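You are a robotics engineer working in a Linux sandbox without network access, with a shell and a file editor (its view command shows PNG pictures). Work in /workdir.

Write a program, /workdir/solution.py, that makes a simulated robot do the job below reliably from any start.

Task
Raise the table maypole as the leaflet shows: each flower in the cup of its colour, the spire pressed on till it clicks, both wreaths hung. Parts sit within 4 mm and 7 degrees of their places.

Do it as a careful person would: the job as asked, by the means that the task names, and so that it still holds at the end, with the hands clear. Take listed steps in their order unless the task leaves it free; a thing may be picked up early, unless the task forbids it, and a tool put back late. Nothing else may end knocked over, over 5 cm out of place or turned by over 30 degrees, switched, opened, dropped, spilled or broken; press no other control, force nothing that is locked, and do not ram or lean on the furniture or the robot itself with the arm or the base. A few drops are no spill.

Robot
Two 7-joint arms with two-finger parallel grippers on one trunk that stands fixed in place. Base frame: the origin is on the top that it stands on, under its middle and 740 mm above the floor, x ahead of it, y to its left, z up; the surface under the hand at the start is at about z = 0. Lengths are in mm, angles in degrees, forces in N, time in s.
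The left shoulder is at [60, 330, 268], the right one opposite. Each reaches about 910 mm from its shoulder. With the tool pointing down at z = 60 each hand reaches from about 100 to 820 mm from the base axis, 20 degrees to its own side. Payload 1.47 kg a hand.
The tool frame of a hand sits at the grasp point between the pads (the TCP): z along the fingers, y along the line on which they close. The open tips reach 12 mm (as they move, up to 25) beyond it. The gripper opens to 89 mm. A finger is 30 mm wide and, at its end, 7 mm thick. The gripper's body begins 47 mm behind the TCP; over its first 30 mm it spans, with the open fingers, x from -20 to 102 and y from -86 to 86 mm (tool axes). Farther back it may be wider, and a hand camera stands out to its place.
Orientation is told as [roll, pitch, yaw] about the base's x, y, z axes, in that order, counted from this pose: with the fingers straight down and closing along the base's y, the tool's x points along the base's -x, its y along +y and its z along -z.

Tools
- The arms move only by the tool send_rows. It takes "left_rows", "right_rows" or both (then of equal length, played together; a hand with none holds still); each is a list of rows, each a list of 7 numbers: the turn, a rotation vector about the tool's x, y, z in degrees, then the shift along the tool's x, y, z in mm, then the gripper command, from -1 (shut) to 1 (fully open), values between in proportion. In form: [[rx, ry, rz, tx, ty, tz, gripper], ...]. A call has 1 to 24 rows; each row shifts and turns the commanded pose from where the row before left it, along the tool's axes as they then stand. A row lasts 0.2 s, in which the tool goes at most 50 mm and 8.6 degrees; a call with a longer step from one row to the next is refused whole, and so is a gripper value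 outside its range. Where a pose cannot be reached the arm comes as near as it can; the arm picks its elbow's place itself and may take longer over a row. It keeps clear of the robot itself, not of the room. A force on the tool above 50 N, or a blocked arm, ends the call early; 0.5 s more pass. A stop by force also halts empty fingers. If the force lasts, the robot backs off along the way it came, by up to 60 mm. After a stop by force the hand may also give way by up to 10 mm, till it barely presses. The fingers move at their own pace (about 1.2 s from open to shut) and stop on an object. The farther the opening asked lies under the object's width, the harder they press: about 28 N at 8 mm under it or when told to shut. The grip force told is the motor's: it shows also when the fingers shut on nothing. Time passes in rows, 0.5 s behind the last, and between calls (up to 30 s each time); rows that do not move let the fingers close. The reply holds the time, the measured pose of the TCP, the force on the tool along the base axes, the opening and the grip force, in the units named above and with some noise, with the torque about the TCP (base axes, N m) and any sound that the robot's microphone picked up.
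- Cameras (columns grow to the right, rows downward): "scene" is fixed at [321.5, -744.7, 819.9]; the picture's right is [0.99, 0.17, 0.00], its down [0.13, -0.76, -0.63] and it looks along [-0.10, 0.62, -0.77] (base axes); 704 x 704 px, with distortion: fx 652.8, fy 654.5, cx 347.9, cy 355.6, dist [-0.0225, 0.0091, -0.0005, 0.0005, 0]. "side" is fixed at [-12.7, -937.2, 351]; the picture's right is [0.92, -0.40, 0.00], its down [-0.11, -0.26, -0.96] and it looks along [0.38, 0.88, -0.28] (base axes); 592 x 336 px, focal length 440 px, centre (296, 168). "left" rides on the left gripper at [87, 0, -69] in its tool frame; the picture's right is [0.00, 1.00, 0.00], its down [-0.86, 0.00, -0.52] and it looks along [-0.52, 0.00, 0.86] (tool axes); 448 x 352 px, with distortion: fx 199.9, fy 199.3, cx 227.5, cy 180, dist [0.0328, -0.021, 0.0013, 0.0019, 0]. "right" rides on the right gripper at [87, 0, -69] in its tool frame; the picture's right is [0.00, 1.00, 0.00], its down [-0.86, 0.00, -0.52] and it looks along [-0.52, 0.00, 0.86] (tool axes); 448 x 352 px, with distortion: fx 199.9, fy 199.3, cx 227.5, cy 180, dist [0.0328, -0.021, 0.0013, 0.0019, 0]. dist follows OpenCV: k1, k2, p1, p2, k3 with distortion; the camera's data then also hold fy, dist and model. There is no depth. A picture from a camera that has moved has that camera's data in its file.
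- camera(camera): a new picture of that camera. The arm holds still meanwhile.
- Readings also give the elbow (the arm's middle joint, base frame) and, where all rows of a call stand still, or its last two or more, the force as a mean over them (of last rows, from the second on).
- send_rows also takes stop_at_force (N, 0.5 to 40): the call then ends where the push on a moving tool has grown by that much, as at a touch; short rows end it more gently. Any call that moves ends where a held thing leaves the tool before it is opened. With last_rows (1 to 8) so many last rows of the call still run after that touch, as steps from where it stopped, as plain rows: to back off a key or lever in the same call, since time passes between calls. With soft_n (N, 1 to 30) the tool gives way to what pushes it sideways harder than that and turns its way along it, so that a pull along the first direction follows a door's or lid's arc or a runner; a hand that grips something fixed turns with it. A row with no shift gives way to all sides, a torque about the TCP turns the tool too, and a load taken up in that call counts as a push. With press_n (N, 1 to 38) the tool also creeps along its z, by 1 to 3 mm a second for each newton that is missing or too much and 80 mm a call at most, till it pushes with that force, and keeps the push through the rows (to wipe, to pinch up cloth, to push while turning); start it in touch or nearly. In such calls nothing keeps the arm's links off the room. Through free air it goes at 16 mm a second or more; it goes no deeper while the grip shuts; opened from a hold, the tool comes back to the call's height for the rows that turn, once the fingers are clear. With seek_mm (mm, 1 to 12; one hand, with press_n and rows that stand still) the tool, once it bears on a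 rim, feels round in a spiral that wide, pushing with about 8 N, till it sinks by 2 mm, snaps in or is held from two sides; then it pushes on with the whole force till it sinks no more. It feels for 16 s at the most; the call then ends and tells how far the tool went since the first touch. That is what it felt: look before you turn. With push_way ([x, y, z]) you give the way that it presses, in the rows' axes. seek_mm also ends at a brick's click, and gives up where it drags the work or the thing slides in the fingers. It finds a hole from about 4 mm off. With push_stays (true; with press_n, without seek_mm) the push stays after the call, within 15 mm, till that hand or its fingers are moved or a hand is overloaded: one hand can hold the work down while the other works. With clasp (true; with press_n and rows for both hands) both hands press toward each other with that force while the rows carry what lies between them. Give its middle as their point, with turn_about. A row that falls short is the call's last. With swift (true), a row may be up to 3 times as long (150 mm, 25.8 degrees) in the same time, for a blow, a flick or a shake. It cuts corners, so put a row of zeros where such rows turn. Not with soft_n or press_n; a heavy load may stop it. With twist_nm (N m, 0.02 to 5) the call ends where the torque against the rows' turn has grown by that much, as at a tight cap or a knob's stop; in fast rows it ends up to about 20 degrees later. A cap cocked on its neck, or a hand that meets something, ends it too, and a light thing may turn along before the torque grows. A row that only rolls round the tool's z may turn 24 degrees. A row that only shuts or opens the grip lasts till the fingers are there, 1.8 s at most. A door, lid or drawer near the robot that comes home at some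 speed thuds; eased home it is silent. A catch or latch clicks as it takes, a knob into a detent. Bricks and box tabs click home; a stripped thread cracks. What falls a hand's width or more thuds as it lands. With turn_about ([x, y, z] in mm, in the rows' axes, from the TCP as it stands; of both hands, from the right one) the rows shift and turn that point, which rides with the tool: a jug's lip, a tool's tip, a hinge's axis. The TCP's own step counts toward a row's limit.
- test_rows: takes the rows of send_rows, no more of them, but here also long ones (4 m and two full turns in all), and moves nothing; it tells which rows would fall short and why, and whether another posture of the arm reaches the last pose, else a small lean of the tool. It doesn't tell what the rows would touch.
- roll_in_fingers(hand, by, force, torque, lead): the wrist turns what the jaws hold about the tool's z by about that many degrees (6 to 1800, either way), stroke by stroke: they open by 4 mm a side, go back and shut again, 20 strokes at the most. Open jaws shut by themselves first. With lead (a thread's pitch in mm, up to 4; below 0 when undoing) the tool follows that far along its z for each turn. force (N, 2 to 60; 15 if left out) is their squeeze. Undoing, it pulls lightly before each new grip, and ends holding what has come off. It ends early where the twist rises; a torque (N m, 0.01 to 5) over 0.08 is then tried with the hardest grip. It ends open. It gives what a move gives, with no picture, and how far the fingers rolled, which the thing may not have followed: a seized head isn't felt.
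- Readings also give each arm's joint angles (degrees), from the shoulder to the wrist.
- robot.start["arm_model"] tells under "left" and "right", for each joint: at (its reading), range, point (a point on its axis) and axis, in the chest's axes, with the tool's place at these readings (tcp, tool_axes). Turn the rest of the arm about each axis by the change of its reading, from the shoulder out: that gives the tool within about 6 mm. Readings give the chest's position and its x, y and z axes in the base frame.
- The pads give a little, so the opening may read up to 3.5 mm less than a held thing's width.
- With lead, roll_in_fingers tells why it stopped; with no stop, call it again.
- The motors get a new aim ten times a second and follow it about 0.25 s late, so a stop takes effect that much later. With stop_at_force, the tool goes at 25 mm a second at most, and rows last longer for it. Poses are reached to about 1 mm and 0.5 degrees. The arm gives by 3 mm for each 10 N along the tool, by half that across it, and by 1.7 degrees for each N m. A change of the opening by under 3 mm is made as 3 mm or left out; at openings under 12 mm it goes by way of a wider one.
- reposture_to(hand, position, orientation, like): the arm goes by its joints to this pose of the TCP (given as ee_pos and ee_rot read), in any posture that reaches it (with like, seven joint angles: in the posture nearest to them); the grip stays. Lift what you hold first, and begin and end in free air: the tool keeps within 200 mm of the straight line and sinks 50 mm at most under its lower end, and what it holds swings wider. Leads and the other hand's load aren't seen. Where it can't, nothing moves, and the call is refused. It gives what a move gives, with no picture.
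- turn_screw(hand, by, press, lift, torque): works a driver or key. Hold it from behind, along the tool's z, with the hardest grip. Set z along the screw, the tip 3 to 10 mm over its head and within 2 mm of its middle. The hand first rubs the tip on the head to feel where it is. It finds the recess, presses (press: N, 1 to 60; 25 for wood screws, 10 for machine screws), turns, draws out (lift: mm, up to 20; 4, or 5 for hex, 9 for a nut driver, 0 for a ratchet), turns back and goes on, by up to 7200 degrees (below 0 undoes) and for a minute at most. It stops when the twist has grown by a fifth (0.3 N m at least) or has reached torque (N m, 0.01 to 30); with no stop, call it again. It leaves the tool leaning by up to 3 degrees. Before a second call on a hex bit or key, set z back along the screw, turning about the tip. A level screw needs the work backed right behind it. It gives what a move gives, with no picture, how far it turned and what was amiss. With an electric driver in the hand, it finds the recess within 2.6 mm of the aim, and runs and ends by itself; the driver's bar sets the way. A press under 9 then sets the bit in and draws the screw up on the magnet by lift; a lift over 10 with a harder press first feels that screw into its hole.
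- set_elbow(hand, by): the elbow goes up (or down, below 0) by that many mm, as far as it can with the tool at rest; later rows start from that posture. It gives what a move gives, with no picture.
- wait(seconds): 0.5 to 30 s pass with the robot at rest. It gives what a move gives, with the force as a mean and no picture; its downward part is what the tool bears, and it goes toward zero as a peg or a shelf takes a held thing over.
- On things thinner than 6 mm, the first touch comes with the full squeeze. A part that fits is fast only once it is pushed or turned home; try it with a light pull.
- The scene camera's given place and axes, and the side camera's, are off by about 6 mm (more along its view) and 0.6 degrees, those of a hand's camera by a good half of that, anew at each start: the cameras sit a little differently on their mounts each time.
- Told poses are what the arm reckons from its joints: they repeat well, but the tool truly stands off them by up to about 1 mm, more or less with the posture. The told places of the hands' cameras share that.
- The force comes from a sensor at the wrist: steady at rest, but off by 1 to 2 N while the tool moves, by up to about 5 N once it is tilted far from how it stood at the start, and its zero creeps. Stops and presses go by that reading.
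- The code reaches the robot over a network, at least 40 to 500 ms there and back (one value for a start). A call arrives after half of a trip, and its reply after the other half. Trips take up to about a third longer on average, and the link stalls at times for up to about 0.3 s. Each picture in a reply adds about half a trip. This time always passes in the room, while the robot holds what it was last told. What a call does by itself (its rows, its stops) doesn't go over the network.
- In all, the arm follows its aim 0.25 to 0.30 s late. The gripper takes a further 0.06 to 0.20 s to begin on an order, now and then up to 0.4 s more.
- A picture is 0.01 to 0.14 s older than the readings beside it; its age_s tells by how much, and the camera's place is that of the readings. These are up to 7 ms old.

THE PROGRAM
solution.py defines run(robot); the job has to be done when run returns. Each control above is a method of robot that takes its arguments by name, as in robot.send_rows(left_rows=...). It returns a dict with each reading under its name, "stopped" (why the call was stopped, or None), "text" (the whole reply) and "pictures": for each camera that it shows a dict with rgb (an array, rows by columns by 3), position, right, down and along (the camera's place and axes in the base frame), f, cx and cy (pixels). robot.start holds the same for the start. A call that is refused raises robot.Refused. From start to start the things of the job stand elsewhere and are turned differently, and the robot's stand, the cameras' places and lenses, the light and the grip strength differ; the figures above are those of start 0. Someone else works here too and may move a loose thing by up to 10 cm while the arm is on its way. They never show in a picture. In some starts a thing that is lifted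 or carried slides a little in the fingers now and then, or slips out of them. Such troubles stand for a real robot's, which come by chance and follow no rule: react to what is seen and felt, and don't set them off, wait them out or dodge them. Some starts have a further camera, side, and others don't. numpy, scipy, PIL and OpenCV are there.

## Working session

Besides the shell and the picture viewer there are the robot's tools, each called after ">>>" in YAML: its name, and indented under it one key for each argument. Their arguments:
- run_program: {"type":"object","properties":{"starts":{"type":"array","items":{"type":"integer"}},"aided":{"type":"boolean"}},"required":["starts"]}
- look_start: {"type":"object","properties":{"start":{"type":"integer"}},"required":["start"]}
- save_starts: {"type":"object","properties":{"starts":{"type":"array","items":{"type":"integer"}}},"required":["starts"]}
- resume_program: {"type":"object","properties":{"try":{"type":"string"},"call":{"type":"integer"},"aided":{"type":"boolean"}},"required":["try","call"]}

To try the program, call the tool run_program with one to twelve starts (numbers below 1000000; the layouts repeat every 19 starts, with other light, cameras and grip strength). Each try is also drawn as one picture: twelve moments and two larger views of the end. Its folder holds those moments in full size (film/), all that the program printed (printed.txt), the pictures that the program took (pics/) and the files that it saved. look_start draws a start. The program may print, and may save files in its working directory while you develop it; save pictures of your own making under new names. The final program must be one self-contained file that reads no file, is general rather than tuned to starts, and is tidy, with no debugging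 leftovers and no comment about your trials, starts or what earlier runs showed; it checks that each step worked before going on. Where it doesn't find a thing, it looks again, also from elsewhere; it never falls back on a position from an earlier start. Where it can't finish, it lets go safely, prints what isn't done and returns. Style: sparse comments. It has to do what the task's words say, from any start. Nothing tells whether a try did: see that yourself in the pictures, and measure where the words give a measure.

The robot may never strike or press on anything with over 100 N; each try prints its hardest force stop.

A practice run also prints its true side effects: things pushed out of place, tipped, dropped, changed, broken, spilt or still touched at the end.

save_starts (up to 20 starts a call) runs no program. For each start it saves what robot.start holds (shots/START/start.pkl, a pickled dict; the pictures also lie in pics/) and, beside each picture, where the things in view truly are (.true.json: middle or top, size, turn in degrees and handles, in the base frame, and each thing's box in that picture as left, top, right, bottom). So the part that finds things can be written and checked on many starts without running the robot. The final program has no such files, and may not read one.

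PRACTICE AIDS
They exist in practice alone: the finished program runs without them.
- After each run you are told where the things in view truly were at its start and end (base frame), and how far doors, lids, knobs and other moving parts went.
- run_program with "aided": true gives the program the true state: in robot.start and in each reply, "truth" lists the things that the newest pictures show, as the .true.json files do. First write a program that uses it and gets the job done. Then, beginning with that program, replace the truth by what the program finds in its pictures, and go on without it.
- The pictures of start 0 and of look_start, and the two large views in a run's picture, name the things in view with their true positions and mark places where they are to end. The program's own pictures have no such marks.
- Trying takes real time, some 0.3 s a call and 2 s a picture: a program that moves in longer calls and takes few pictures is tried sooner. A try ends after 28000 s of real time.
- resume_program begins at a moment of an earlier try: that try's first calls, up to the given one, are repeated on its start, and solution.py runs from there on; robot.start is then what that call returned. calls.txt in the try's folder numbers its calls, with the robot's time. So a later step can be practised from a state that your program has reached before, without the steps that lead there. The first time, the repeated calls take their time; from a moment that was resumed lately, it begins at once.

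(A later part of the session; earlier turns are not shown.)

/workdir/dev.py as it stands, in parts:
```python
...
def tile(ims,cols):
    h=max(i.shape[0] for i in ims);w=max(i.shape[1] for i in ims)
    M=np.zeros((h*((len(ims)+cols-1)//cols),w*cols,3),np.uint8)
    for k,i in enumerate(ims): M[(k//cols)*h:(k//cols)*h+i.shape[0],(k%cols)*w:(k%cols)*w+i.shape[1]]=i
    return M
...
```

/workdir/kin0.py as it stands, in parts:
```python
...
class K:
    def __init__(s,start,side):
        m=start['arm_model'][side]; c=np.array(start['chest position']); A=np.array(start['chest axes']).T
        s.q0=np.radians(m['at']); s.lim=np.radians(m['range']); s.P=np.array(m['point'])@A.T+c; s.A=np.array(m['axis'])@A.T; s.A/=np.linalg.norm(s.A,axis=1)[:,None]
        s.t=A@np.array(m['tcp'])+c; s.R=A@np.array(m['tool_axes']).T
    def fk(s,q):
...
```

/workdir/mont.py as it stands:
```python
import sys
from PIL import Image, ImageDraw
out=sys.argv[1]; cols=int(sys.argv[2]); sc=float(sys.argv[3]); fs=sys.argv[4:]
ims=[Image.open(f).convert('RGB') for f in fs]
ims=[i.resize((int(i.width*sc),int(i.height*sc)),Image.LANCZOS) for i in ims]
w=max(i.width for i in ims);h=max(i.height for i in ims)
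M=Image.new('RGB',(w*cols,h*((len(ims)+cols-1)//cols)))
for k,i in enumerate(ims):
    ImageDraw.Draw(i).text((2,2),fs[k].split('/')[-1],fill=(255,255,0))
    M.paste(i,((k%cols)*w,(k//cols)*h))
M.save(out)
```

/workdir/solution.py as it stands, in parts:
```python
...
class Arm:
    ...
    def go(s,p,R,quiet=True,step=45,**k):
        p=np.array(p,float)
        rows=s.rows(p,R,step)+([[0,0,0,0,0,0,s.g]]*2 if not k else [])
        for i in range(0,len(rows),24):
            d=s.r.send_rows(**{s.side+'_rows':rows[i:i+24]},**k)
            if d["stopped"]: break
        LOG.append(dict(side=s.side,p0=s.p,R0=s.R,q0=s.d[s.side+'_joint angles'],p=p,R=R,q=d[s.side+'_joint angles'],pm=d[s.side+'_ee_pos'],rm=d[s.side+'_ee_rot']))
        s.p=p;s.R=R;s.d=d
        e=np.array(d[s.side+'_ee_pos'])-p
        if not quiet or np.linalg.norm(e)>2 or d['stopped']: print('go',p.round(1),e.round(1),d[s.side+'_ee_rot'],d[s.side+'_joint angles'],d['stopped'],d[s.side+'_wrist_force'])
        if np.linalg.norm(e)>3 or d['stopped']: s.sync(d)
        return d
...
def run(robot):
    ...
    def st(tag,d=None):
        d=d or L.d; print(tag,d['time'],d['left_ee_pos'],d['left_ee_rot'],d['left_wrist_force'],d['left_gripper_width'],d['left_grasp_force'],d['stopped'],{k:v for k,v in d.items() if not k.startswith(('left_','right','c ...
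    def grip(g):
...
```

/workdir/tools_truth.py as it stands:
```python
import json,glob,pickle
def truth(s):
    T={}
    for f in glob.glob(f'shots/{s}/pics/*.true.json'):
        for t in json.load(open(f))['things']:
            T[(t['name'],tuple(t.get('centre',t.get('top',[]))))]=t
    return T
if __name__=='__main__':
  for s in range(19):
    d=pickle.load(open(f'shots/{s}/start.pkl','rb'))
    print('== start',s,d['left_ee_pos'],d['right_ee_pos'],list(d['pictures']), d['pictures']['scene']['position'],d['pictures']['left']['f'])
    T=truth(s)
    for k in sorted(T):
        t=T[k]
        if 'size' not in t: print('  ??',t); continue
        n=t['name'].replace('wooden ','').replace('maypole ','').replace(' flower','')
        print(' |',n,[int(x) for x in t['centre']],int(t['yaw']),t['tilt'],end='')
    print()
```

View /workdir/v/a.png

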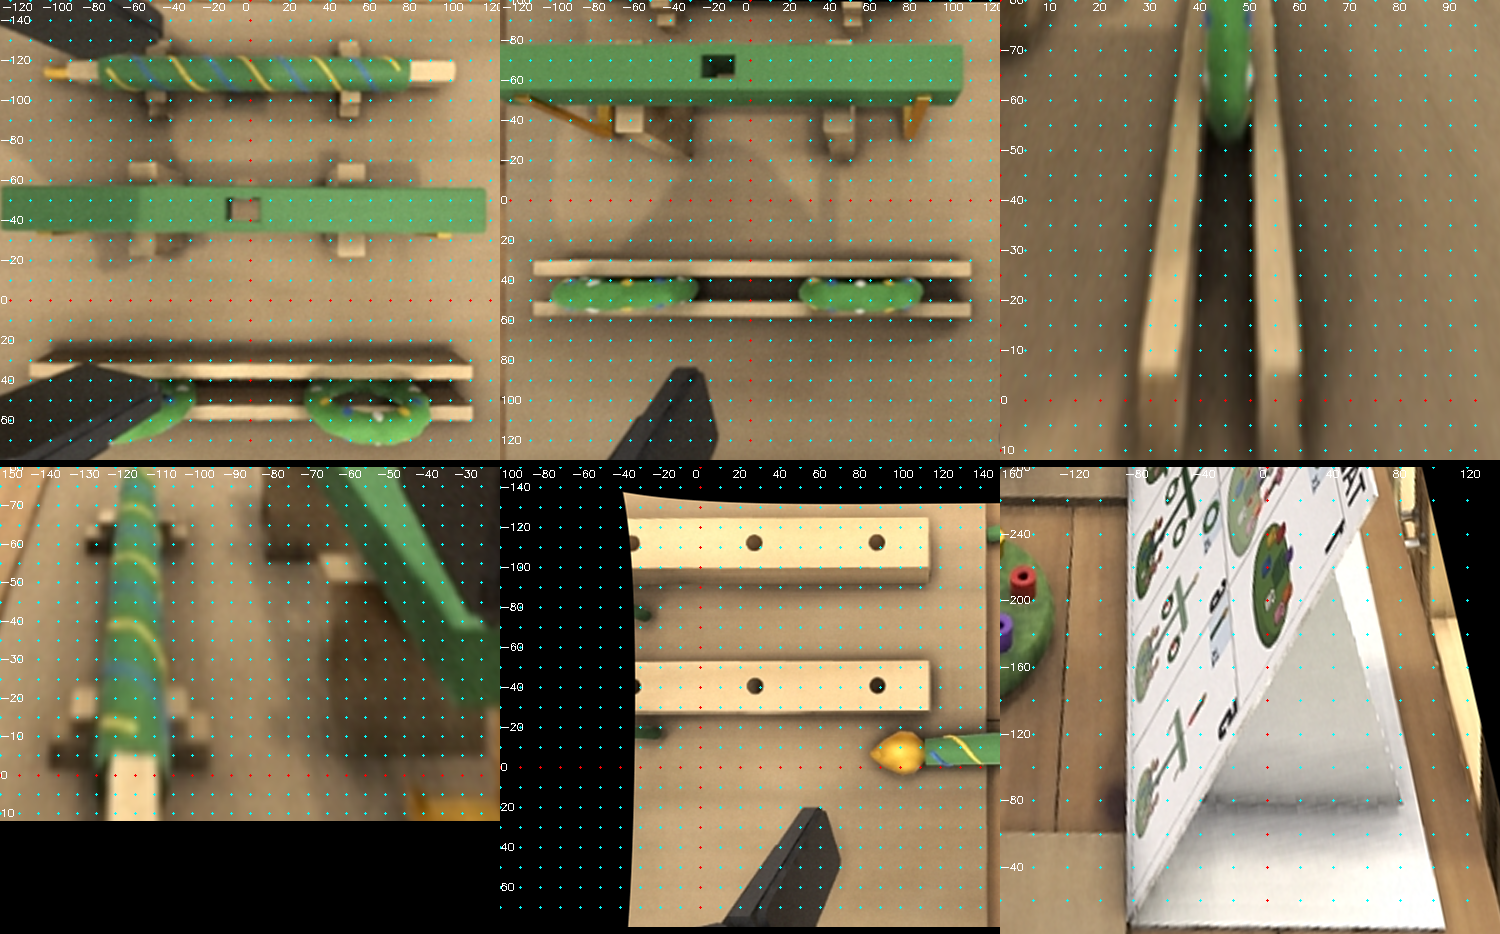

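```bash
cd /workdir
cat > src/10_geometry.py <<'E'
"""Raises the table maypole: flowers, mast, crossbar, spire, wreaths. Lengths in mm, angles in degrees."""
import functools
import itertools

import cv2
import numpy as np
from scipy.optimize import least_squares
from scipy.spatial.transform import Rotation

X, Y, Z = np.eye(3)
DOWN = np.diag([-1.0, 1.0, -1.0])


class Trouble(Exception):
    """A step that did not work out."""


# ---------------------------------------------------------------- geometry

def unit(v):
    return v / np.maximum(np.linalg.norm(v, axis=-1, keepdims=True), 1e-9)


def frame(p=(0, 0, 0), R=None):
    T = np.eye(4)
    T[:3, 3] = p
    if R is not None:
        T[:3, :3] = R
    return T


def shift(x=0.0, y=0.0, z=0.0):
    return frame((x, y, z))


def turn(axis, degrees=1.0):
    return frame(R=cv2.Rodrigues(np.radians(np.asarray(axis, float) * degrees))[0])


def inv(T):
    return frame(-T[:3, :3].T @ T[:3, 3], T[:3, :3].T)


def put(T, points):
    return np.asarray(points, float) @ T[:3, :3].T + T[:3, 3]


def turn_of(R):
    return Rotation.from_matrix(R[..., :3, :3]).as_rotvec(degrees=True)


def angle(a, b):
    return np.degrees(np.arccos(np.clip(unit(a) @ unit(b), -1, 1)))


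def heading(v):
    return np.degrees(np.arctan2(v[1], v[0]))


def wrap(degrees, period=360.0):
    return (degrees + period / 2) % period - period / 2


def apart(A, B):
    return np.linalg.norm(A[:3, 3] - B[:3, 3]), np.linalg.norm(turn_of(inv(A) @ B))


def along(p, z, x=None):
    """The frame at p with this z axis and its x axis nearest to x."""
    z = unit(np.asarray(z, float))
    if x is None:
        x = X if abs(z[2]) > 0.9 else Z
    y = unit(np.cross(z, x))
    return frame(p, np.column_stack([np.cross(y, z), y, z]))


def level(T):
    return frame(T[:3, 3]) @ turn(Z, heading(T[:3, 0]))


def looking_down(p, yaw=0.0, pitch=0.0):
    return frame(p) @ turn(Z, yaw) @ turn(Y, pitch) @ frame(R=DOWN)


class Solid:
    """A box, or a round (and maybe tapered) prism about its own z, with a skin of given thickness."""

    def __init__(self, colour, T, half, is_round=False, taper=1.0, skin=0.0):
        self.colour, self.T, self.half = colour, T, np.asarray(half, float)
        self.is_round, self.taper, self.skin = is_round, taper, skin

    def at(self, T):
        return Solid(self.colour, T @ self.T, self.half, self.is_round, self.taper, self.skin)

    @functools.cached_property
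    def reach(self):
        return np.abs(self.T[:3, :3]) @ (self.half * max(1, self.taper)) + self.skin

    def distance(self, points):
        q = np.abs((points - self.T[:3, 3]) @ self.T[:3, :3])
        if self.is_round:
            q = np.column_stack([np.hypot(q[:, 0], q[:, 1]) - self.half[0] * max(1, self.taper),
                                 q[:, 2] - self.half[2]])
        else:
            q = q - self.half
        return np.linalg.norm(np.maximum(q, 0), axis=1) + np.minimum(q.max(axis=1), 0) - self.skin


def box(colour, xs, ys, zs):
    span = np.array([xs, ys, zs], float)
    return Solid(colour, frame(span.mean(axis=1)), np.abs(span[:, 1] - span[:, 0]) / 2)


def rod(colour, zs, radius, top_radius=None, at=(0, 0)):
    return Solid(colour, shift(*at, np.mean(zs)), (radius, radius, (zs[1] - zs[0]) / 2), True,
                 (top_radius or radius) / radius)


def capsule(a, b, radius):
    a, b = np.asarray(a, float), np.asarray(b, float)
    return Solid(None, along((a + b) / 2, b - a), (0, 0, np.linalg.norm(b - a) / 2), skin=radius)


def placed(solids, T):
    return [s.at(T) for s in solids]


def clearance(centres, radii, solids, cap=25.0):
    """Least gap to the table and the solids, for each of N poses of a set of balls (N x M x 3)."""
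    points = centres.reshape(-1, 3)
    r = np.broadcast_to(radii, centres.shape[:2]).ravel()
    gap = np.minimum(points[:, 2] - r, cap)
    low, high = (points - r[:, None] - cap).T.copy(), (points + r[:, None] + cap).T.copy()
    for s in solids:
        a, b = s.T[:3, 3] - s.reach, s.T[:3, 3] + s.reach
        near = np.flatnonzero((low[2] < b[2]) & (low[1] < b[1]) & (high[1] > a[1]) & (low[0] < b[0]) & (high[0] > a[0]))
        if len(near):
            gap[near] = np.minimum(gap[near], s.distance(points[near]) - r[near])
    return gap.reshape(centres.shape[:2]).min(axis=1)

E
cat > src/20_kit.py <<'E'

# ---------------------------------------------------------------- the kit

COLOURS = ("white", "blue", "yellow", "red", "purple", "orange", "pink")
CUP_RING, CUP_TOP, CUP_FLOOR, SOCKET_TOP, BOARD_TOP = 58.0, 34.5, 21.0, 43.0, 9.0
TENON, SHOULDER, PIN_FOOT, MAST_LENGTH = 22.0, 176.0, 192.0, 205.0
BAR_HEIGHT, HOOK_OUT, HOOK_FLOOR = 16.0, 80.0, -32.0
WREATH_RING, WREATH_TUBE = 22.5, 5.5


def cup_at(colour):
    a = np.radians(COLOURS.index(colour) * 360 / 7 - 90)
    return CUP_RING * np.cos(a), CUP_RING * np.sin(a)


def foot_shape():
    solids = [rod("moss", (0, 20), 80), box("green", (-14.5, 14.5), (-12, 12), (20, SOCKET_TOP)),
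              box("hole", (-7.7, 7.7), (-5.3, 5.3), (SOCKET_TOP, SOCKET_TOP + 0.05))]
    for c in COLOURS:
        solids += [rod(c, (20, CUP_TOP), 10.2, at=cup_at(c)), rod("hole", (CUP_TOP, CUP_TOP + 0.05), 3.9, at=cup_at(c))]
    return solids


def flower_shape(colour):
    petals = [rod(colour, (34, 44), 4.6, at=(8.6 * np.cos(a), 8.6 * np.sin(a))) for a in np.radians(np.arange(30, 360, 60))]
    button = rod("brown" if colour in ("yellow", "orange") else "yellow", (44, 46), 4.2)
    return [rod("green", (0, 34), 3.1), rod(colour, (34, 44), 11.2), button] + petals


def mast_shape():
    return [box("wood", (-7, 7), (-4.7, 4.7), (0.7, TENON)), rod("green", (TENON, SHOULDER), 8),
            box("wood", (-6, 6), (-4.2, 4.2), (SHOULDER, PIN_FOOT)), rod("gold", (PIN_FOOT, MAST_LENGTH), 2.5)]


def crossbar_shape():
    solids = [box("green", (-95, 95), (-9, 9), (0, BAR_HEIGHT)),
              box("hole", (-6.5, 6.5), (-4.6, 4.6), (BAR_HEIGHT, BAR_HEIGHT + 0.05))]
    for x in (-HOOK_OUT, HOOK_OUT):
        xs = (x - 2.8, x + 2.8)
        solids += [box("gold", xs, (8.5, 11), (HOOK_FLOOR - 3, 13)), box("gold", xs, (-11, 11), (HOOK_FLOOR - 3, HOOK_FLOOR)),
                   box("gold", xs, (-11, -8.5), (HOOK_FLOOR, HOOK_FLOOR + 4))]
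    return solids


def spire_shape():
    bulb = [(57, 4.5), (60, 7.8), (64, 10.2), (68, 10.8), (72, 9.0), (77, 5.2), (82, 1.2)]
    return [rod("green", (0, 57), 8, 6.5)] + [rod("gold", (a[0], b[0]), a[1], b[1]) for a, b in zip(bulb, bulb[1:])]


def wreath_shape():
    return [Solid("green", turn(Z, a) @ shift(WREATH_RING) @ turn(X, 90), (WREATH_TUBE, WREATH_TUBE, 4.2), True)
            for a in range(0, 360, 18)]


def pole_board_shape():
    """In the frame of the crossbar as it is delivered."""
    solids = [box("board", (-145, 145), (-115, 205), (0, BOARD_TOP))]
    solids += [box("wood", (x - 6, x + 6), (-21, 21), (BOARD_TOP, 53)) for x in (-45, 45)]
    solids += [box("wood", (x - 5, x + 5), (y - 6, y + 6), (BOARD_TOP, 27)) for x in (-49, 46) for y in (-83, -55)]
    return solids + [box("wood", (-108, 108), (y - 3.5, y + 3.5), (BOARD_TOP, 26)) for y in (80, 100)]


def flower_board_shape():
    solids = [box("board", (-145, 145), (-160, 160), (0, BOARD_TOP))]
    for y in (-110, -40):
        solids.append(box("wood", (-114, 114), (y - 12, y + 12), (BOARD_TOP, 23)))
        solids += [rod("hole", (23, 23.05), 4, at=(x, y)) for x in (-90, -30, 30, 90)]
    return solids


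def leaflet_shape():
    sheet = Solid("white", shift(0, -9, 133) @ turn(X, -30), (212, 4, 156))
    return [sheet, box("white", (-212, 212), (-85, 98), (0, 4)), box("white", (-150, 150), (30, 98), (0, 190))]


def stand_shape():
    solids = [rod("robot", (0, 95), 48), box("robot", (-112, 76), (-27, 27), (93, 117)),
              capsule((5, 0, 115), (-120, 0, 700), 20)]
    for y in (-330, 330):
        solids += [rod("robot", (0, 14), 64, at=(60, y)), rod("robot", (0, 220), 48, at=(60, y)),
                   capsule((60, y, 255), (60, y, 280), 70), box("robot", (-45, 20), (y - 25, y + 25), (0, 70))]
    return solids

E
cat > src/30_motion.py <<'E'

# ---------------------------------------------------------------- the arms

FULL_OPEN = 88.8
TRANSIT_GAP = 14.0


def tip_reach(width):
    """How far the fingertips stand beyond the TCP; the fingers ride on 55 mm links."""
    return np.sqrt(55.0 ** 2 - (35.5 - (FULL_OPEN - width) / 2) ** 2) - 30.0


@functools.lru_cache(maxsize=None)
def hand_balls(width):
    tip, face = tip_reach(width), width / 2
    balls = []
    for s in (-1, 1):
        balls += [(x, s * (face + 3.5), tip - z, 3.5) for x in (-11.5, -4, 4, 11.5) for z in (3.5, 10, 17)]
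        balls += [(x, s * (face + y), tip - 0.5, 0.5) for x in (-14.5, 0, 14.5) for y in (0.5, 6.5)]
        balls += [(x, s * (face + 6), tip - z, 6) for x in (-9.5, 0, 9.5) for z in (25, 34)]
        balls += [(0, s * (face + y), tip - z, r) for y, z, r in ((13, 48, 13), (22, 62, 13), (31, 76, 13))]
    balls += [(x, y, -58, 11) for x in (-15, 15) for y in (-45, -22, 0, 22, 45)]
    balls += [(0, y, z, r) for y in (-24, 0, 24) for z, r in ((-80, 31), (-110, 36), (-140, 39))]
    balls += [(-45, 0, z, 19) for z in (-90, -112)]
    balls += [(93, 0, -80, 24), (72, 0, -103, 12), (53, 0, -118, 12)]
    return np.array(balls, float)


def tool_vector(T):
    """Place, lean (as a level rotation vector) and yaw of a tool pose."""
    axis = np.cross(-Z, T[:3, 2])
    lean = unit(axis) * angle(-Z, T[:3, 2])
    return np.r_[T[:3, 3], lean[:2], heading((turn(-lean)[:3, :3] @ T[:3, :3] @ DOWN)[:, 0])]


def tool_frames(V):
    v = V.reshape(-1, 6)
    lean = Rotation.from_rotvec(np.column_stack([v[:, 3:5], np.zeros(len(v))]), degrees=True)
    T = np.tile(np.eye(4), (len(v), 1, 1))
    T[:, :3, :3] = (lean * Rotation.from_rotvec(v[:, 5:] * Z, degrees=True)).as_matrix() @ DOWN
    T[:, :3, 3] = v[:, :3]
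    return T.reshape(V.shape[:-1] + (4, 4))


def spread(T, balls):
    return np.einsum("nij,mj->nmi", T[:, :3, :3], balls[:, :3]) + T[:, None, :3, 3]


def hand_gap(poses, width, solids):
    balls = hand_balls(round(width))
    return clearance(spread(np.asarray(poses), balls), balls[:, 3], solids)


class Path:
    """A line through tool vectors; a degree counts as 5 mm."""

    def __init__(self, knots):
        self.knots = np.array(knots)
        step = np.diff(self.knots, axis=0)
        size = np.maximum(np.linalg.norm(step[:, :3], axis=1), 5 * np.linalg.norm(step[:, 3:], axis=1))
        self.marks = np.r_[0, np.cumsum(size + 1e-6)]
        self.length = self.marks[-1]

    def at(self, s):
        return np.column_stack([np.interp(s, self.marks, k) for k in self.knots.T])

    def then(self, poses):
        knots = list(self.knots)
        for T in poses:
            v = tool_vector(T)
            v[5] = knots[-1][5] + wrap(v[5] - knots[-1][5])
            knots.append(v)
        return Path(knots)

    def steps(self, size):
        cuts = [np.linspace(a, b, int(np.ceil((b - a) / size)) + 1)[1:]
                for a, b in zip(self.marks, self.marks[1:]) if b - a > 1e-3]
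        return np.concatenate(cuts) if cuts else self.marks[-1:]


class Arm:
    SAMPLES = 44

    def __init__(self, rig, side):
        self.rig, self.side = rig, side
        self.sign = 1 if side == "left" else -1
        start = rig.robot.start
        model = start["arm_model"][side]
        chest = frame(start["chest position"], np.array(start["chest axes"]).T)
        self.zero, self.limits = np.array(model["at"]), np.array(model["range"])
        self.points = put(chest, model["point"])
        self.axes = unit(np.array(model["axis"]) @ chest[:3, :3].T)
        self.tool = chest @ frame(model["tcp"], np.array(model["tool_axes"]).T)
        self.skews = np.array([np.cross(np.eye(3), a) for a in self.axes])
        self.aim, self.opening, self.load, self.lens = None, FULL_OPEN, None, np.zeros(6)
        self.read(start)
        self.ready_pose = looking_down((400, self.sign * 300, 330), self.sign * 90)
        self.ready_joints = self.solve(self.ready_pose, np.array([0, -30, 0, 130, 0, 75, -90.0]))

    def read(self, reply):
        key = self.side + "_"
        R = Rotation.from_euler("xyz", reply[key + "ee_rot"], degrees=True).as_matrix() @ DOWN
        self.pose = frame(reply[key + "ee_pos"], R)
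        self.joints = np.array(reply[key + "joint angles"], float)
        self.width, self.squeeze = reply[key + "gripper_width"], reply[key + "grasp_force"]
        self.force = np.array(reply.get(key + "mean force", reply[key + "wrist_force"]), float)
        if self.aim is None or np.any(np.array(apart(self.aim, self.pose)) > (2.5, 1.0)):
            self.aim = self.pose

    def forward(self, q):
        a = np.radians(q - self.zero)[..., None, None]
        turns = np.eye(3) + np.sin(a) * self.skews + (1 - np.cos(a)) * (self.skews @ self.skews)
        R, t = np.tile(np.eye(3), (len(q), 1, 1)), np.zeros((len(q), 3))
        points, axes = np.empty((len(q), 7, 3)), np.empty((len(q), 7, 3))
        for i in range(7):
            points[:, i], axes[:, i] = R @ self.points[i] + t, R @ self.axes[i]
            R = R @ turns[:, i]
            t = points[:, i] - R @ self.points[i]
        return R @ self.tool[:3, 3] + t, R @ self.tool[:3, :3], points, axes

    def step_toward(self, q, T):
        p, R, points, axes = self.forward(q)
        miss = np.column_stack([(T[:, :3, 3] - p) / 300, np.cross(R, T[:, :3, :3], axis=1).sum(axis=2) / 2])
        J = np.concatenate([np.cross(axes, p[:, None] - points) / 300, axes], axis=2)
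        gain = np.linalg.solve(J.transpose(0, 2, 1) @ J + 1e-4 * np.eye(6), miss[..., None])
        return q + np.clip(np.degrees((J @ gain)[..., 0]), -25, 25), np.linalg.norm(miss, axis=1) * 300

    def solve(self, T, q):
        q = q[None]
        for _ in range(40):
            q, _ = self.step_toward(q, T[None])
        return q[0]

    def predict(self, q, paths):
        """The joint angles along each path as the arm will choose them, and a cost: inf if it cannot follow."""
        T = tool_frames(np.array([p.at(np.linspace(0, p.length, self.SAMPLES)) for p in paths]))
        q, track, worst = np.tile(q, (len(paths), 1)), [], np.zeros(len(paths))
        for i in range(self.SAMPLES):
            q, _ = self.step_toward(q, T[:, i])
            q, miss = self.step_toward(q, T[:, i])
            worst = np.maximum(worst, miss)
            track.append(q)
        track = np.stack(track, axis=1)
        room = np.minimum(track - self.limits[:, 0], self.limits[:, 1] - track)
        needed = np.minimum(room[:, :1] - 0.5, [8, 6, 8, 3, 8, 6, 7])
        tight = np.maximum(0, [25, 25, 25, 12, 25, 25, 25] - room[:, 3:].min(axis=1)).sum(axis=1)
        travel = np.abs(np.diff(track, axis=1)).max(axis=2).sum(axis=1)
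        twist = np.abs(track[:, -1, 2]) + 0.3 * np.abs(track[:, -1, 4]) + 3 * np.maximum(0, 15 - np.abs(track[:, -1, 5]))
        cost = 0.3 * travel + 3 * tight + 0.3 * twist + 0.05 * np.array([p.length for p in paths])
        return track, np.where((room >= needed).all(axis=(1, 2)) & (worst < 6), cost, np.inf)

    def bones(self, q):
        p, R, points, axes = self.forward(q)
        shoulder, elbow, wrist, flange = points[:, 1], points[:, 3], points[:, 4], points[:, 6]
        back = axes[:, 4] * np.sign(np.sum(axes[:, 4] * (elbow - wrist), axis=1))[:, None]
        return [(shoulder, elbow, 62), (elbow, wrist + 250 * back, 58), (wrist + 250 * back, wrist, 58),
                (wrist - 22 * axes[:, 5], wrist + 22 * axes[:, 5], 54), (flange - 112 * R[:, :, 2], flange - 10 * R[:, :, 2], 46)]

    def link_balls(self, q):
        balls = [(a + (b - a) * u, r) for (a, b, r), n in zip(self.bones(q)[1:], (2, 7, 2, 4)) for u in np.linspace(0, 1, n)]
        return np.stack([c for c, _ in balls], axis=1), np.array([r for _, r in balls], float)

    def solids(self):
        links = [capsule(a[0], b[0], r) for a, b, r in self.bones(self.joints[None])]
        return links + placed([box(None, (-60, 115), (-86, 86), (-150, 25))], self.pose)

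    def gaps(self, path, track, solids, width, load=None, upto=None):
        s = np.r_[0, path.steps(12)]
        s = s[s <= (path.length if upto is None else upto) + 1e-3]
        T = tool_frames(path.at(s))
        q = np.column_stack([np.interp(s, np.linspace(0, path.length, self.SAMPLES), j) for j in track.T])
        gap = np.minimum(hand_gap(T, width, solids), clearance(*self.link_balls(q), solids))
        if load is not None:
            gap = np.minimum(gap, clearance(spread(T, load), load[:, 3], solids))
        return s, gap

    def rows(self, path, marks, start=None):
        rows, before = [], self.aim if start is None else start
        for T in tool_frames(path.at(marks)):
            step = inv(before) @ T
            rows.append([float(v) for v in (*turn_of(step), *step[:3, 3], self.grip_command())])
            before = T
        return rows

    def grip_command(self):
        return float(np.clip(2 * self.opening / FULL_OPEN - 1, -1, 1))

    def can_follow(self, path):
        size = max(60.0, path.length / max(1, 23 - len(path.marks)))
        try:
            reply = self.rig.robot.test_rows(**{self.side + "_rows": self.rows(path, path.steps(size))})
        except self.rig.robot.Refused:
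            return False
        return "would fall short" not in reply["text"]

    def send(self, rows, **options):
        reply = self.rig.robot.send_rows(**{self.side + "_rows": rows}, **options)
        for row in rows:
            self.aim = self.aim @ frame(row[3:6], turn(row[:3])[:3, :3])
        if reply["stopped"] or "press_n" in options:
            self.aim = None
        return self.rig.read(reply)

    def still(self, count=2):
        return [[0.0] * 6 + [self.grip_command()] for _ in range(count)]

    def follow(self, path, size=38.0):
        rows = self.rows(path, path.steps(size)) + self.still(1)
        for i in range(0, len(rows), 24):
            reply = self.send(rows[i:i + 24])
            if reply["stopped"]:
                raise Trouble(f"the {self.side} arm was stopped: {reply['stopped']}")
        miss = apart(self.pose, tool_frames(path.knots[-1]))
        if miss[0] > 6 or miss[1] > 3:
            raise Trouble(f"the {self.side} arm fell short")

    def line(self, *poses):
        return Path([tool_vector(self.aim)]).then(poses)

    def move(self, *poses, size=30.0):
        self.follow(self.line(*poses), size)

    def settle(self, goal, within=0.6):
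        """Moves to the goal and makes up for what the joints' friction leaves."""
        self.move(goal, size=15.0)
        for _ in range(3):
            miss = goal[:3, 3] - self.pose[:3, 3]
            if np.linalg.norm(miss) < within:
                break
            self.move(frame(0.7 * miss) @ self.aim)

    def feel(self, goal, force=5.0, size=3.0):
        """Moves toward the goal till something pushes back; tells whether something did."""
        path = self.line(goal)
        rows = self.rows(path, path.steps(size))
        return any(self.send(rows[i:i + 24], stop_at_force=force)["stopped"] for i in range(0, len(rows), 24))

    def press(self, way, force, rows=2, **options):
        way = [float(v) for v in self.pose[:3, :3].T @ way]
        return self.send(self.still(rows), press_n=force, push_way=way, **options)

    def grip(self, opening):
        self.opening = opening
        self.send(self.still(1))

    def routes(self, start, goal, rises):
        """Candidate ways between two tool poses: up, across (maybe by a point further out) and down."""
        a, b = tool_vector(start), tool_vector(goal)
        near = a[5] + wrap(b[5] - a[5])
        for yaw in (near, near - 360 * np.sign(near - a[5] or 1)):
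            b = np.r_[b[:5], yaw]
            if np.linalg.norm(a[:3] - b[:3]) < 260:
                yield Path([a, b])
            for height in rises:
                up, over = (np.r_[v[:2], max(v[2], height), v[3:]] for v in (a, b))
                yield Path([a, up, over, b])
                mid = (up + over) / 2
                yield Path([a, up, np.r_[max(mid[0], 400), mid[1] * 0.7, mid[2], 0, 0, mid[5]], over, b])

    def ways(self, options, solids, width, load=None, start=None):
        """Yields (index, path, path with the option's further poses, cost) for clear ways, the cheapest first.

        An option is (cost, pose to travel to, poses that are to follow in straight lines)."""
        pose, joints = start or (self.aim, self.joints)
        found = [(i, p, p.then(after)) for i, (_, goal, after) in enumerate(options)
                 for p in self.routes(pose, goal, (140, 230, 350))]
        if not found:
            return
        tracks, costs = self.predict(joints, [whole for _, _, whole in found])
        costs = costs + [options[i][0] for i, _, _ in found]
        solids = solids + self.rig.other(self).solids()
        for k in np.argsort(costs)[:400]:
            if not np.isfinite(costs[k]):
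                break
            i, path, whole = found[k]
            if clearance(*self.link_balls(tracks[k]), solids).min() < 2:
                continue
            s, gap = self.gaps(whole, tracks[k], solids, width, load, path.length)
            needed = np.minimum(TRANSIT_GAP, np.minimum(gap[0] + 0.12 * s, gap[-1] + 0.12 * (s[-1] - s)) - 1.5)
            if gap[-1] > 1 and np.all(gap >= needed):
                yield i, path, whole, costs[k]

    def plan(self, options, solids, width=None):
        load = None if self.load is None else self.load.balls_in_hand()
        for i, path, whole, _ in itertools.islice(self.ways(options, solids, width or self.width, load), 14):
            if self.can_follow(whole):
                return i, path
        return None, None

    def travel(self, options, solids):
        """Goes to the best option that can be reached and returns its index, or None."""
        for again in (False, True):
            i, path = self.plan(options, solids)
            if path is not None:
                self.follow(path)
                return i
            if again or not self.untwist(solids, always=True):
                return None

    def untwist(self, solids, always=False):
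        """Returns to the ready posture; tells whether the arm has moved."""
        if not always and abs(self.joints[2]) < 50:
            return False
        if np.abs(self.joints - self.ready_joints).max() < 10:
            return False
        spots = [(abs(yaw) / 10, self.ready_pose @ turn(Z, yaw), []) for yaw in (0, -60, 60)]
        _, path = self.plan(spots, solids)
        if path is None:
            return False
        self.follow(path)
        rpy = Rotation.from_matrix(self.ready_pose[:3, :3] @ DOWN).as_euler("xyz", degrees=True)
        try:
            reply = self.rig.robot.reposture_to(hand=self.side, position=self.ready_pose[:3, 3].tolist(),
                                                orientation=rpy.tolist(), like=self.ready_joints.tolist())
        except self.rig.robot.Refused:
            return True
        self.aim = None
        self.rig.read(reply)
        return True


class Rig:
    def __init__(self, robot):
        self.robot = robot
        self.left, self.right = Arm(self, "left"), Arm(self, "right")

    def other(self, arm):
        return self.right if arm is self.left else self.left

    def read(self, reply):
        self.left.read(reply)
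        self.right.read(reply)
        return reply

E
cat > build.py <<'E'
import sys,glob
parts=sorted(glob.glob('src/[1-8]*.py'))+[f'src/{a}' for a in sys.argv[1:]]
open('solution.py','w').write(''.join(open(p).read() for p in parts).rstrip()+'\n')
E
cat > t4.py <<'E'
import subprocess,pickle,time
subprocess.run(['python3','build.py'])
from solution import *
np.set_printoptions(precision=1,suppress=True,linewidth=160)
class F: pass
r=F(); r.start=pickle.load(open('shots/7/start.pkl','rb'))
g=Rig(r)
for a in (g.left,g.right):
    print(a.ready_joints, a.forward(a.ready_joints[None])[0], a.forward(a.joints[None])[0],a.pose[:3,3])
    t=time.time()
    opts=[(0,looking_down((300,a.sign*200,120),y),[looking_down((300,a.sign*200,60),y)]) for y in range(0,360,10)]
    w=a.ways(opts,stand_shape(),40)
    for k in range(3):
        i,p,wh,c=next(w); print(i,c,p.knots,time.time()-t)
E
python3 t4.py
```

```text
[  1.3 -26.8   2.9 125.7   1.3  81.1 -86.3] [[400. 300. 330.]] [[429.9 170.1 264.8]] [430.3 170.2 264.8]
3 31.799061569175628 [[430.3 170.2 264.8   0.   -0.    0. ]
 [300.  200.  120.    0.   -0.   30. ]] 0.1928260326385498
3 32.77771908651929 [[430.3 170.2 264.8   0.   -0.    0. ]
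 [430.3 170.2 264.8   0.   -0.    0. ]
 [300.  200.  140.    0.   -0.   30. ]
 [300.  200.  120.    0.   -0.   30. ]] 0.19436931610107422
4 32.80811349532107 [[430.3 170.2 264.8   0.   -0.    0. ]
 [300.  200.  120.    0.   -0.   40. ]] 0.19576096534729004
[  1.3 -26.8   2.9 125.6   1.3  81.1 -86.3] [[ 400. -300.  330.]] [[ 366.  -136.5  306.5]] [ 365.8 -136.5  306.5]
32 35.79205520341589 [[ 365.8 -136.5  306.5    0.     0.2    0. ]
 [ 300.  -200.   120.     0.    -0.   -40. ]] 0.19803857803344727
33 36.54344217767583 [[ 365.8 -136.5  306.5    0.     0.2    0. ]
 [ 300.  -200.   120.     0.    -0.   -30. ]] 0.19954228401184082
34 37.31925161180306 [[ 365.8 -136.5  306.5    0.     0.2    0. ]
 [ 300.  -200.   120.     0.    -0.   -20. ]] 0.20097017288208008
```

```bash
cd /workdir; cat > src/90_mech.py <<'E'
import pickle
np.set_printoptions(precision=1,suppress=True,linewidth=160)
PICS=[]
class Load:
    def __init__(s,solids,H):
        s.solids,s.H=solids,H
    def balls_in_hand(s):
        out=[]
        for o in s.solids:
            k=np.argmax(o.half); r=np.sort(o.half)[1]
            for u in np.linspace(-1,1,int(o.half[k]/5)+1): out.append(np.r_[put(s.H@o.T,np.eye(3)[k]*u*max(0,o.half[k]-r)),r])
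        return np.array(out)
def run(robot):
    rig=Rig(robot); L,R=rig.left,rig.right
    T={t['name']:t for t in robot.start['truth']}
    def pic(a,name=''):
        d=robot.camera(camera=a.side); PICS.append(dict(name=name,side=a.side,pic=d['pictures'][a.side],pose=a.pose,width=a.width,truth=d.get('truth'),H=a.load.H if a.load else None)); return d
    def tr(a,n):
        d=pic(a,n); return [(t['centre'],t['yaw'],t['tilt']) for t in d['truth'] if n in t['name']]
    def st(a,tag,d=None):
        print(tag,a.pose[:3,3],a.force,a.width,a.squeeze,{k[:30]:(v if not isinstance(v,str) else v[:40]) for k,v in (d or {}).items() if not k.startswith(('left','right','chest')) and k not in('text','truth','pictures','stopped')})
    foot=frame(T['maypole foot']['centre']*np.array([1,1,0]))@turn(Z,T['maypole foot']['yaw'])
    kit=frame(T['crossbar']['centre']*np.array([1,1,0]))@turn(Z,T['crossbar']['yaw'])
    fixed=stand_shape()+placed(pole_board_shape(),kit)+placed(flower_board_shape(),kit@shift(-600,45))+placed(leaflet_shape(),kit@shift(-300,301))+placed(foot_shape(),foot)
    things={'bar':placed(crossbar_shape(),kit@shift(z=54)),'w':placed([box(None,(-85,85),(84,96),(9,66))],kit)}
    for n,t in T.items():
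        if 'flower' in n and 'wooden' in n: things[n]=[rod(None,(t['centre'][2]-23,t['centre'][2]+23),13,at=t['centre'][:2])]
    def world(): return fixed+sum(things.values(),[])
    def pick(a,P,solids,grips,w):
        opts=[];Gs=[]
        for c,F,phi,gx,gz in grips:
            G=P@F@turn(Y,phi)@frame(R=DOWN)@shift(-gx,0,-gz)
            gap=hand_gap([G],w+14,world())[0]
            if gap>1: opts.append((c,shift(z=50)@G,[G]));Gs.append(G)
            print('gap',phi,round(gap,1),end='; ')
        a.grip(w+14)
        i=a.travel(opts,world()); print('grip',i,a.joints); pic(a,'hover')
        a.settle(Gs[i]); pic(a,'at'); a.grip(0); st(a,'shut')
        a.load=Load(solids,inv(a.pose)@P); pic(a,'shut')
        a.move(shift(z=70)@a.aim); st(a,'up')
    def bring(a,places,off):
        opts=[];Gs=[]
        for c,P in places:
            G=P@inv(a.load.H)
            if hand_gap([G,frame(off)@G],a.width+10,world()).min()>2: opts.append((c,frame(off)@G,[G]));Gs.append(G)
        i=a.travel(opts,world()); print('place',i,len(opts),a.joints,tool_vector(Gs[i]))
        return Gs[i]
    def insert(a,G,name,above,force=8):
        a.settle(shift(z=above)@G); st(a,'pre'); print(tr(a,name))
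        hit=a.feel(shift(z=-3)@G,5); st(a,'feel'); print('left',a.pose[2,3]-G[2,3],tr(a,name))
        if a.pose[2,3]-G[2,3]>2:
            d=a.press(-Z,force,seek_mm=5); st(a,'seek',d); print('left',a.pose[2,3]-G[2,3],tr(a,name))
    def release(a,w,name):
        a.grip(w+10); a.load=None; a.move(a.aim@shift(z=-60)); print('end',tr(a,name))
    L.untwist(world(),True); print(L.joints)
    mast=along(put(kit,(3,-69,25))+[0,102.5,0],-Y,Z)
    pick(R,mast,mast_shape(),[(0,shift(z=h)@turn(Z,psi),phi,gx,gz) for h in (100,) for psi in (0,180) for phi,gx,gz in ((-55,-2,19),)],16)
    print(tr(R,'mast'))
    seat=foot@shift(z=21)
    G=bring(R,[(0,seat@turn(Z,a)) for a in (0,180)],(0,0,70))
    insert(R,G,'mast',28); release(R,16,'mast'); things['mast']=placed(mast_shape(),seat)
    del things['bar']
    pick(R,kit@shift(z=54),crossbar_shape(),[(0,shift(z=8)@turn(Z,psi),0,0,14) for psi in (0,180)],18)
    print(tr(R,'crossbar'))
    bar=foot@shift(z=197)
    G=bring(R,[(0,bar)],(0,0,55))
    insert(R,G,'crossbar',34); release(R,18,'crossbar'); things['bar']=placed(crossbar_shape(),bar)
    print(tr(R,'mast'))
    R.untwist(world(),True)
    h=np.radians(-103); ax=np.array([np.cos(h),np.sin(h),0.05])
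    spire=along(np.array(T['maypole spire']['centre'])-41*ax,ax,Z)
    pick(L,spire,spire_shape(),[(0,shift(z=32)@turn(Z,psi),phi,gx,gz) for psi in (0,180) for phi,gx,gz in ((-60,-5,22),)],15)
    print(tr(L,'spire'))
    G=bring(L,[(0,foot@shift(z=213)@turn(Z,a)) for a in range(0,360,20)],(0,0,45))
    insert(L,G,'spire',18)
    for f in (15,25,35):
        d=L.press(-Z,f,rows=5); st(L,'press',d); print('left',L.pose[2,3]-G[2,3],tr(L,'spire'))
    release(L,15,'spire'); things['spire']=placed(spire_shape(),foot@shift(z=213))
    L.untwist(world(),True)
    del things['w']
    for k,x in enumerate((-55,55)):
        W=kit@shift(x,90,37)@turn(X,90)
        pick(R,W,wreath_shape(),[(0,turn(Z,90+s*40)@shift(22.5)@along((0,0,0),X,Y*t),s*t*40*-1,gx,14) for s in (1,-1) for t in (1,-1) for gx in (0,)],12)
        print(tr(R,'wreath'))
        hook=bar@shift(80*(2*k-1),0,HOOK_FLOOR-6)
        places=[(abs(angle((hook@turn(X,f)@turn(Z,a)@inv(R.load.H))[:3,2],-Z)-45),hook@turn(X,f)@turn(Z,a)) for f in (90,-90) for a in range(0,360,10)]
        G=bring(R,places,-35*foot[:3,1]); print(tr(R,'wreath'))
        R.settle(G); st(R,'on'); print(tr(R,'wreath'))
        R.feel(shift(z=-14)@G,3,2); st(R,'down'); print('left',R.pose[2,3]-G[2,3],tr(R,'wreath'))
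        release(R,12,'wreath')
    R.untwist(world(),True); print(tr(R,'wreath'))
    robot.camera(camera='scene')
    pickle.dump(dict(pics=PICS),open('data.pkl','wb'))
E
python3 build.py 90_mech.py
```

```text
(no output)
```

>>> run_program:
  starts: [7]
  aided: true

```text
start 7: the program crashed; ended at 33 s after 27 calls; force stops 0; side effects: none; picture: runs/007_start7/film.png
truly, at the start (base frame, mm): maypole foot middle [365.0, -73.0, 22.0], turned 57.0 degrees; white wooden flower middle [479.0, 168.0, 32.0], turned -128.0 degrees; blue wooden flower middle [322.0, 187.0, 32.0], turned 116.0 degrees; yellow wooden flower middle [382.0, 201.0, 32.0], turned -133.0 degrees; red wooden flower middle [216.0, 228.0, 23.0], turned -143.0 degrees; purple wooden flower middle [406.0, 140.0, 32.0], turned 165.0 degrees; orange wooden flower middle [440.0, 275.0, 32.0], turned 95.0 degrees; pink wooden flower middle [203.0, 317.0, 23.0], turned -98.0 degrees; maypole mast middle [277.0, -385.0, 25.0], turned 180.0 degrees; crossbar middle [346.0, -382.0, 45.0], turned -90.0 degrees; wooden wreath middle [436.0, -327.0, 37.0], turned -90.0 degrees; wooden wreath middle [436.0, -437.0, 37.0], turned -90.0 degrees; maypole spire middle [488.0, 233.0, 19.0], turned 74.0 degrees; flower board middle [391.0, 218.0, 12.0], turned -90.0 degrees; maypole leaflet middle [648.0, -82.0, 133.0], turned -90.0 degrees; pole board middle [391.0, -382.0, 27.0], turned -90.0 degrees
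truly, at the end (base frame, mm): maypole foot middle [365.0, -73.0, 22.0], turned 57.0 degrees; white wooden flower middle [479.0, 168.0, 32.0], turned -128.0 degrees; blue wooden flower middle [322.0, 187.0, 32.0], turned 116.0 degrees; yellow wooden flower middle [382.0, 201.0, 32.0], turned -133.0 degrees; red wooden flower middle [216.0, 228.0, 23.0], turned -143.0 degrees; purple wooden flower middle [406.0, 140.0, 32.0], turned 165.0 degrees; orange wooden flower middle [440.0, 275.0, 32.0], turned 95.0 degrees; pink wooden flower middle [203.0, 317.0, 23.0], turned -98.0 degrees; maypole mast middle [365.0, -73.0, 124.0], turned -126.0 degrees; crossbar middle [346.0, -382.0, 45.0], turned -90.0 degrees; wooden wreath middle [436.0, -327.0, 38.0], turned -90.0 degrees; wooden wreath middle [436.0, -437.0, 38.0], turned -90.0 degrees; maypole spire middle [488.0, 233.0, 19.0], turned 74.0 degrees; maypole leaflet middle [648.0, -82.0, 133.0], turned -90.0 degrees; flower board middle [391.0, 218.0, 12.0], turned -90.0 degrees; pole board middle [391.0, -382.0, 27.0], turned -90.0 degrees
[  2.6 -26.9   2.  125.8   0.9  80.9 -85.7]
gap -55 -145.4; gap -55 4.1; grip 0 [  19.7  -33.7  -64.7  161.6   -2.3   56.3 -123.2]
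shut [ 276.8 -392.1   41.8] [-1.5 -1.3  0.9] 15.9 27.6 {}
up [ 277.4 -391.9  111.8] [-0.9 -1.5  0.3] 15.9 28.3 {}
[([278.0, -385.0, 95.0], -180.0, 90)]
place 0 2 [ 41.3  38.3   8.1  74.9 -12.7 121.8  -8.3] [ 374.   -58.8  130.6  -46.2   29.9 -122.9]
pre [374.3 -58.9 158.5] [-0.3  1.6 -1.1] 15.9 27.7 {}
[([366.0, -73.0, 150.0], -129.0, 0)]
feel [373.6 -58.6 152.2] [-0.9  1.7 -0.5] 15.9 28.1 {}
left 21.59999999999991 [([366.0, -73.0, 144.0], -129.0, 0)]
seek [371.8 -60.3 131.7] [-1.8  2.3  5.1] 15.9 28.0 {'time': 29.5, 'the right tool went since the ': [-2.6, -1.5, -20.5], 'stopped in row 2 (right hand)': 'it sank and bears again, or is held from'}
left 1.099999999999909 [([364.0, -75.0, 124.0], -127.0, 1)]
end [([365.0, -74.0, 124.0], -126.0, 0)]
gap 0 24.0; gap 0 24.0; grip None [ 44.   52.6   7.6  56.4 -13.9 126.2  -8.7]
Traceback (most recent call last):
  File "solution.py", line 620, in run
    pick(R,kit@shift(z=54),crossbar_shape(),[(0,shift(z=8)@turn(Z,psi),0,0,14) for psi in (0,180)],18)
    ~~~~^^^^^^^^^^^^^^^^^^^^^^^^^^^^^^^^^^^^^^^^^^^^^^^^^^^^^^^^^^^^^^^^^^^^^^^^^^^^^^^^^^^^^^^^^^^^^^
  File "solution.py", line 595, in pick
    a.settle(Gs[i]); pic(a,'at'); a.grip(0); st(a,'shut')
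             ~~^^^
TypeError: list indices must be integers or slices, not NoneType
```

```bash
cd /workdir; cat > t4.py <<'E'
import subprocess,pickle,time
subprocess.run(['python3','build.py'])
from solution import *
np.set_printoptions(precision=1,suppress=True,linewidth=160)
class F: pass
r=F(); r.start=pickle.load(open('shots/7/start.pkl','rb'))
g=Rig(r); R=g.right; L=g.left
L.joints=L.ready_joints; L.pose=L.ready_pose
R.joints=np.array([44.,52.6,7.6,56.4,-13.9,126.2,-8.7]); p,Rm,_,_=R.forward(R.joints[None]); R.pose=R.aim=frame(p[0],Rm[0])
print(tool_vector(R.pose), clearance(*R.link_balls(R.joints[None]),L.solids()), hand_gap([R.pose],26,L.solids()))
E
python3 t4.py
sed -i 's/looking_down((400, self.sign \* 300, 330), self.sign \* 90)/looking_down((380, self.sign * 500, 320), self.sign * 70)/; s/np.array(\[0, -30, 0, 130, 0, 75, -90.0\])/np.array([-25, -30, 0, 130, 0, 75, -130.0])/' src/30_motion.py; python3 t4.py; python3 build.py 90_mech.py
```

```text
[ 398.1  -18.8  165.9  -46.9   29.3 -121.9] [-12.6] [25.]
[ 398.1  -18.8  165.9  -46.9   29.3 -121.9] [25.] [25.]
```

>>> run_program:
  starts: [7]
  aided: true

```text
start 7: the program crashed; ended at 34 s after 27 calls; force stops 0; side effects: none; picture: runs/008_start7/film.png
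truly, at the start (base frame, mm): maypole foot middle [365.0, -73.0, 22.0], turned 57.0 degrees; white wooden flower middle [479.0, 168.0, 32.0], turned -128.0 degrees; blue wooden flower middle [322.0, 187.0, 32.0], turned 116.0 degrees; yellow wooden flower middle [382.0, 201.0, 32.0], turned -133.0 degrees; red wooden flower middle [216.0, 228.0, 23.0], turned -143.0 degrees; purple wooden flower middle [406.0, 140.0, 32.0], turned 165.0 degrees; orange wooden flower middle [440.0, 275.0, 32.0], turned 95.0 degrees; pink wooden flower middle [203.0, 317.0, 23.0], turned -98.0 degrees; maypole mast middle [277.0, -385.0, 25.0], turned 180.0 degrees; crossbar middle [346.0, -382.0, 45.0], turned -90.0 degrees; wooden wreath middle [436.0, -327.0, 37.0], turned -90.0 degrees; wooden wreath middle [436.0, -437.0, 37.0], turned -90.0 degrees; maypole spire middle [488.0, 233.0, 19.0], turned 74.0 degrees; flower board middle [391.0, 218.0, 12.0], turned -90.0 degrees; maypole leaflet middle [648.0, -82.0, 133.0], turned -90.0 degrees; pole board middle [391.0, -382.0, 27.0], turned -90.0 degrees
truly, at the end (base frame, mm): maypole foot middle [365.0, -73.0, 22.0], turned 57.0 degrees; white wooden flower middle [479.0, 168.0, 32.0], turned -128.0 degrees; blue wooden flower middle [322.0, 187.0, 32.0], turned 116.0 degrees; yellow wooden flower middle [382.0, 201.0, 32.0], turned -133.0 degrees; red wooden flower middle [216.0, 228.0, 23.0], turned -143.0 degrees; purple wooden flower middle [406.0, 140.0, 32.0], turned 165.0 degrees; orange wooden flower middle [440.0, 275.0, 32.0], turned 95.0 degrees; pink wooden flower middle [203.0, 317.0, 23.0], turned -98.0 degrees; maypole mast middle [365.0, -73.0, 124.0], turned -126.0 degrees; crossbar middle [346.0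, -382.0, 45.0], turned -90.0 degrees; wooden wreath middle [436.0, -327.0, 38.0], turned -90.0 degrees; wooden wreath middle [436.0, -437.0, 38.0], turned -90.0 degrees; maypole spire middle [488.0, 233.0, 19.0], turned 74.0 degrees; maypole leaflet middle [648.0, -82.0, 133.0], turned -90.0 degrees; flower board middle [391.0, 218.0, 12.0], turned -90.0 degrees; pole board middle [391.0, -382.0, 27.0], turned -90.0 degrees
[ -24.2  -22.8   -3.1  124.1   -1.3   78.6 -136.8]
gap -55 -145.4; gap -55 4.1; grip 0 [  19.8  -33.7  -64.6  161.6   -2.3   56.3 -123.3]
shut [ 276.7 -391.2   41.6] [-1.4 -1.3  0.9] 15.9 27.8 {}
up [ 277.6 -391.5  111.5] [-1.1 -1.4  0.3] 15.9 27.9 {}
[([278.0, -385.0, 95.0], -180.0, 90)]
place 0 2 [ 41.3  38.2   8.   75.1 -12.5 121.6  -8.1] [ 373.8  -58.9  129.7  -46.1   29.8 -123.1]
pre [374.2 -59.1 157.8] [-0.4  2.1 -1.3] 15.9 27.8 {}
[([366.0, -73.0, 150.0], -129.0, 0)]
feel [373.6 -58.8 151. ] [-0.9  1.9 -0.4] 15.9 28.0 {}
left 21.300000000000068 [([366.0, -73.0, 144.0], -129.0, 0)]
seek [373.  -61.  130.7] [-1.9  2.5  4.8] 15.9 27.7 {'time': 30.1, 'the right tool went since the ': [-1.4, -1.9, -20.2], 'stopped in row 2 (right hand)': 'it sank and bears again, or is held from'}
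left 1.0000000000000568 [([365.0, -75.0, 124.0], -126.0, 1)]
end [([365.0, -74.0, 124.0], -126.0, 0)]
gap 0 24.0; gap 0 24.0; grip None [ 43.6  52.4   7.7  56.7 -13.7 125.8  -9.4]
Traceback (most recent call last):
  File "solution.py", line 620, in run
    pick(R,kit@shift(z=54),crossbar_shape(),[(0,shift(z=8)@turn(Z,psi),0,0,14) for psi in (0,180)],18)
    ~~~~^^^^^^^^^^^^^^^^^^^^^^^^^^^^^^^^^^^^^^^^^^^^^^^^^^^^^^^^^^^^^^^^^^^^^^^^^^^^^^^^^^^^^^^^^^^^^^
  File "solution.py", line 595, in pick
    a.settle(Gs[i]); pic(a,'at'); a.grip(0); st(a,'shut')
             ~~^^^
TypeError: list indices must be integers or slices, not NoneType
```

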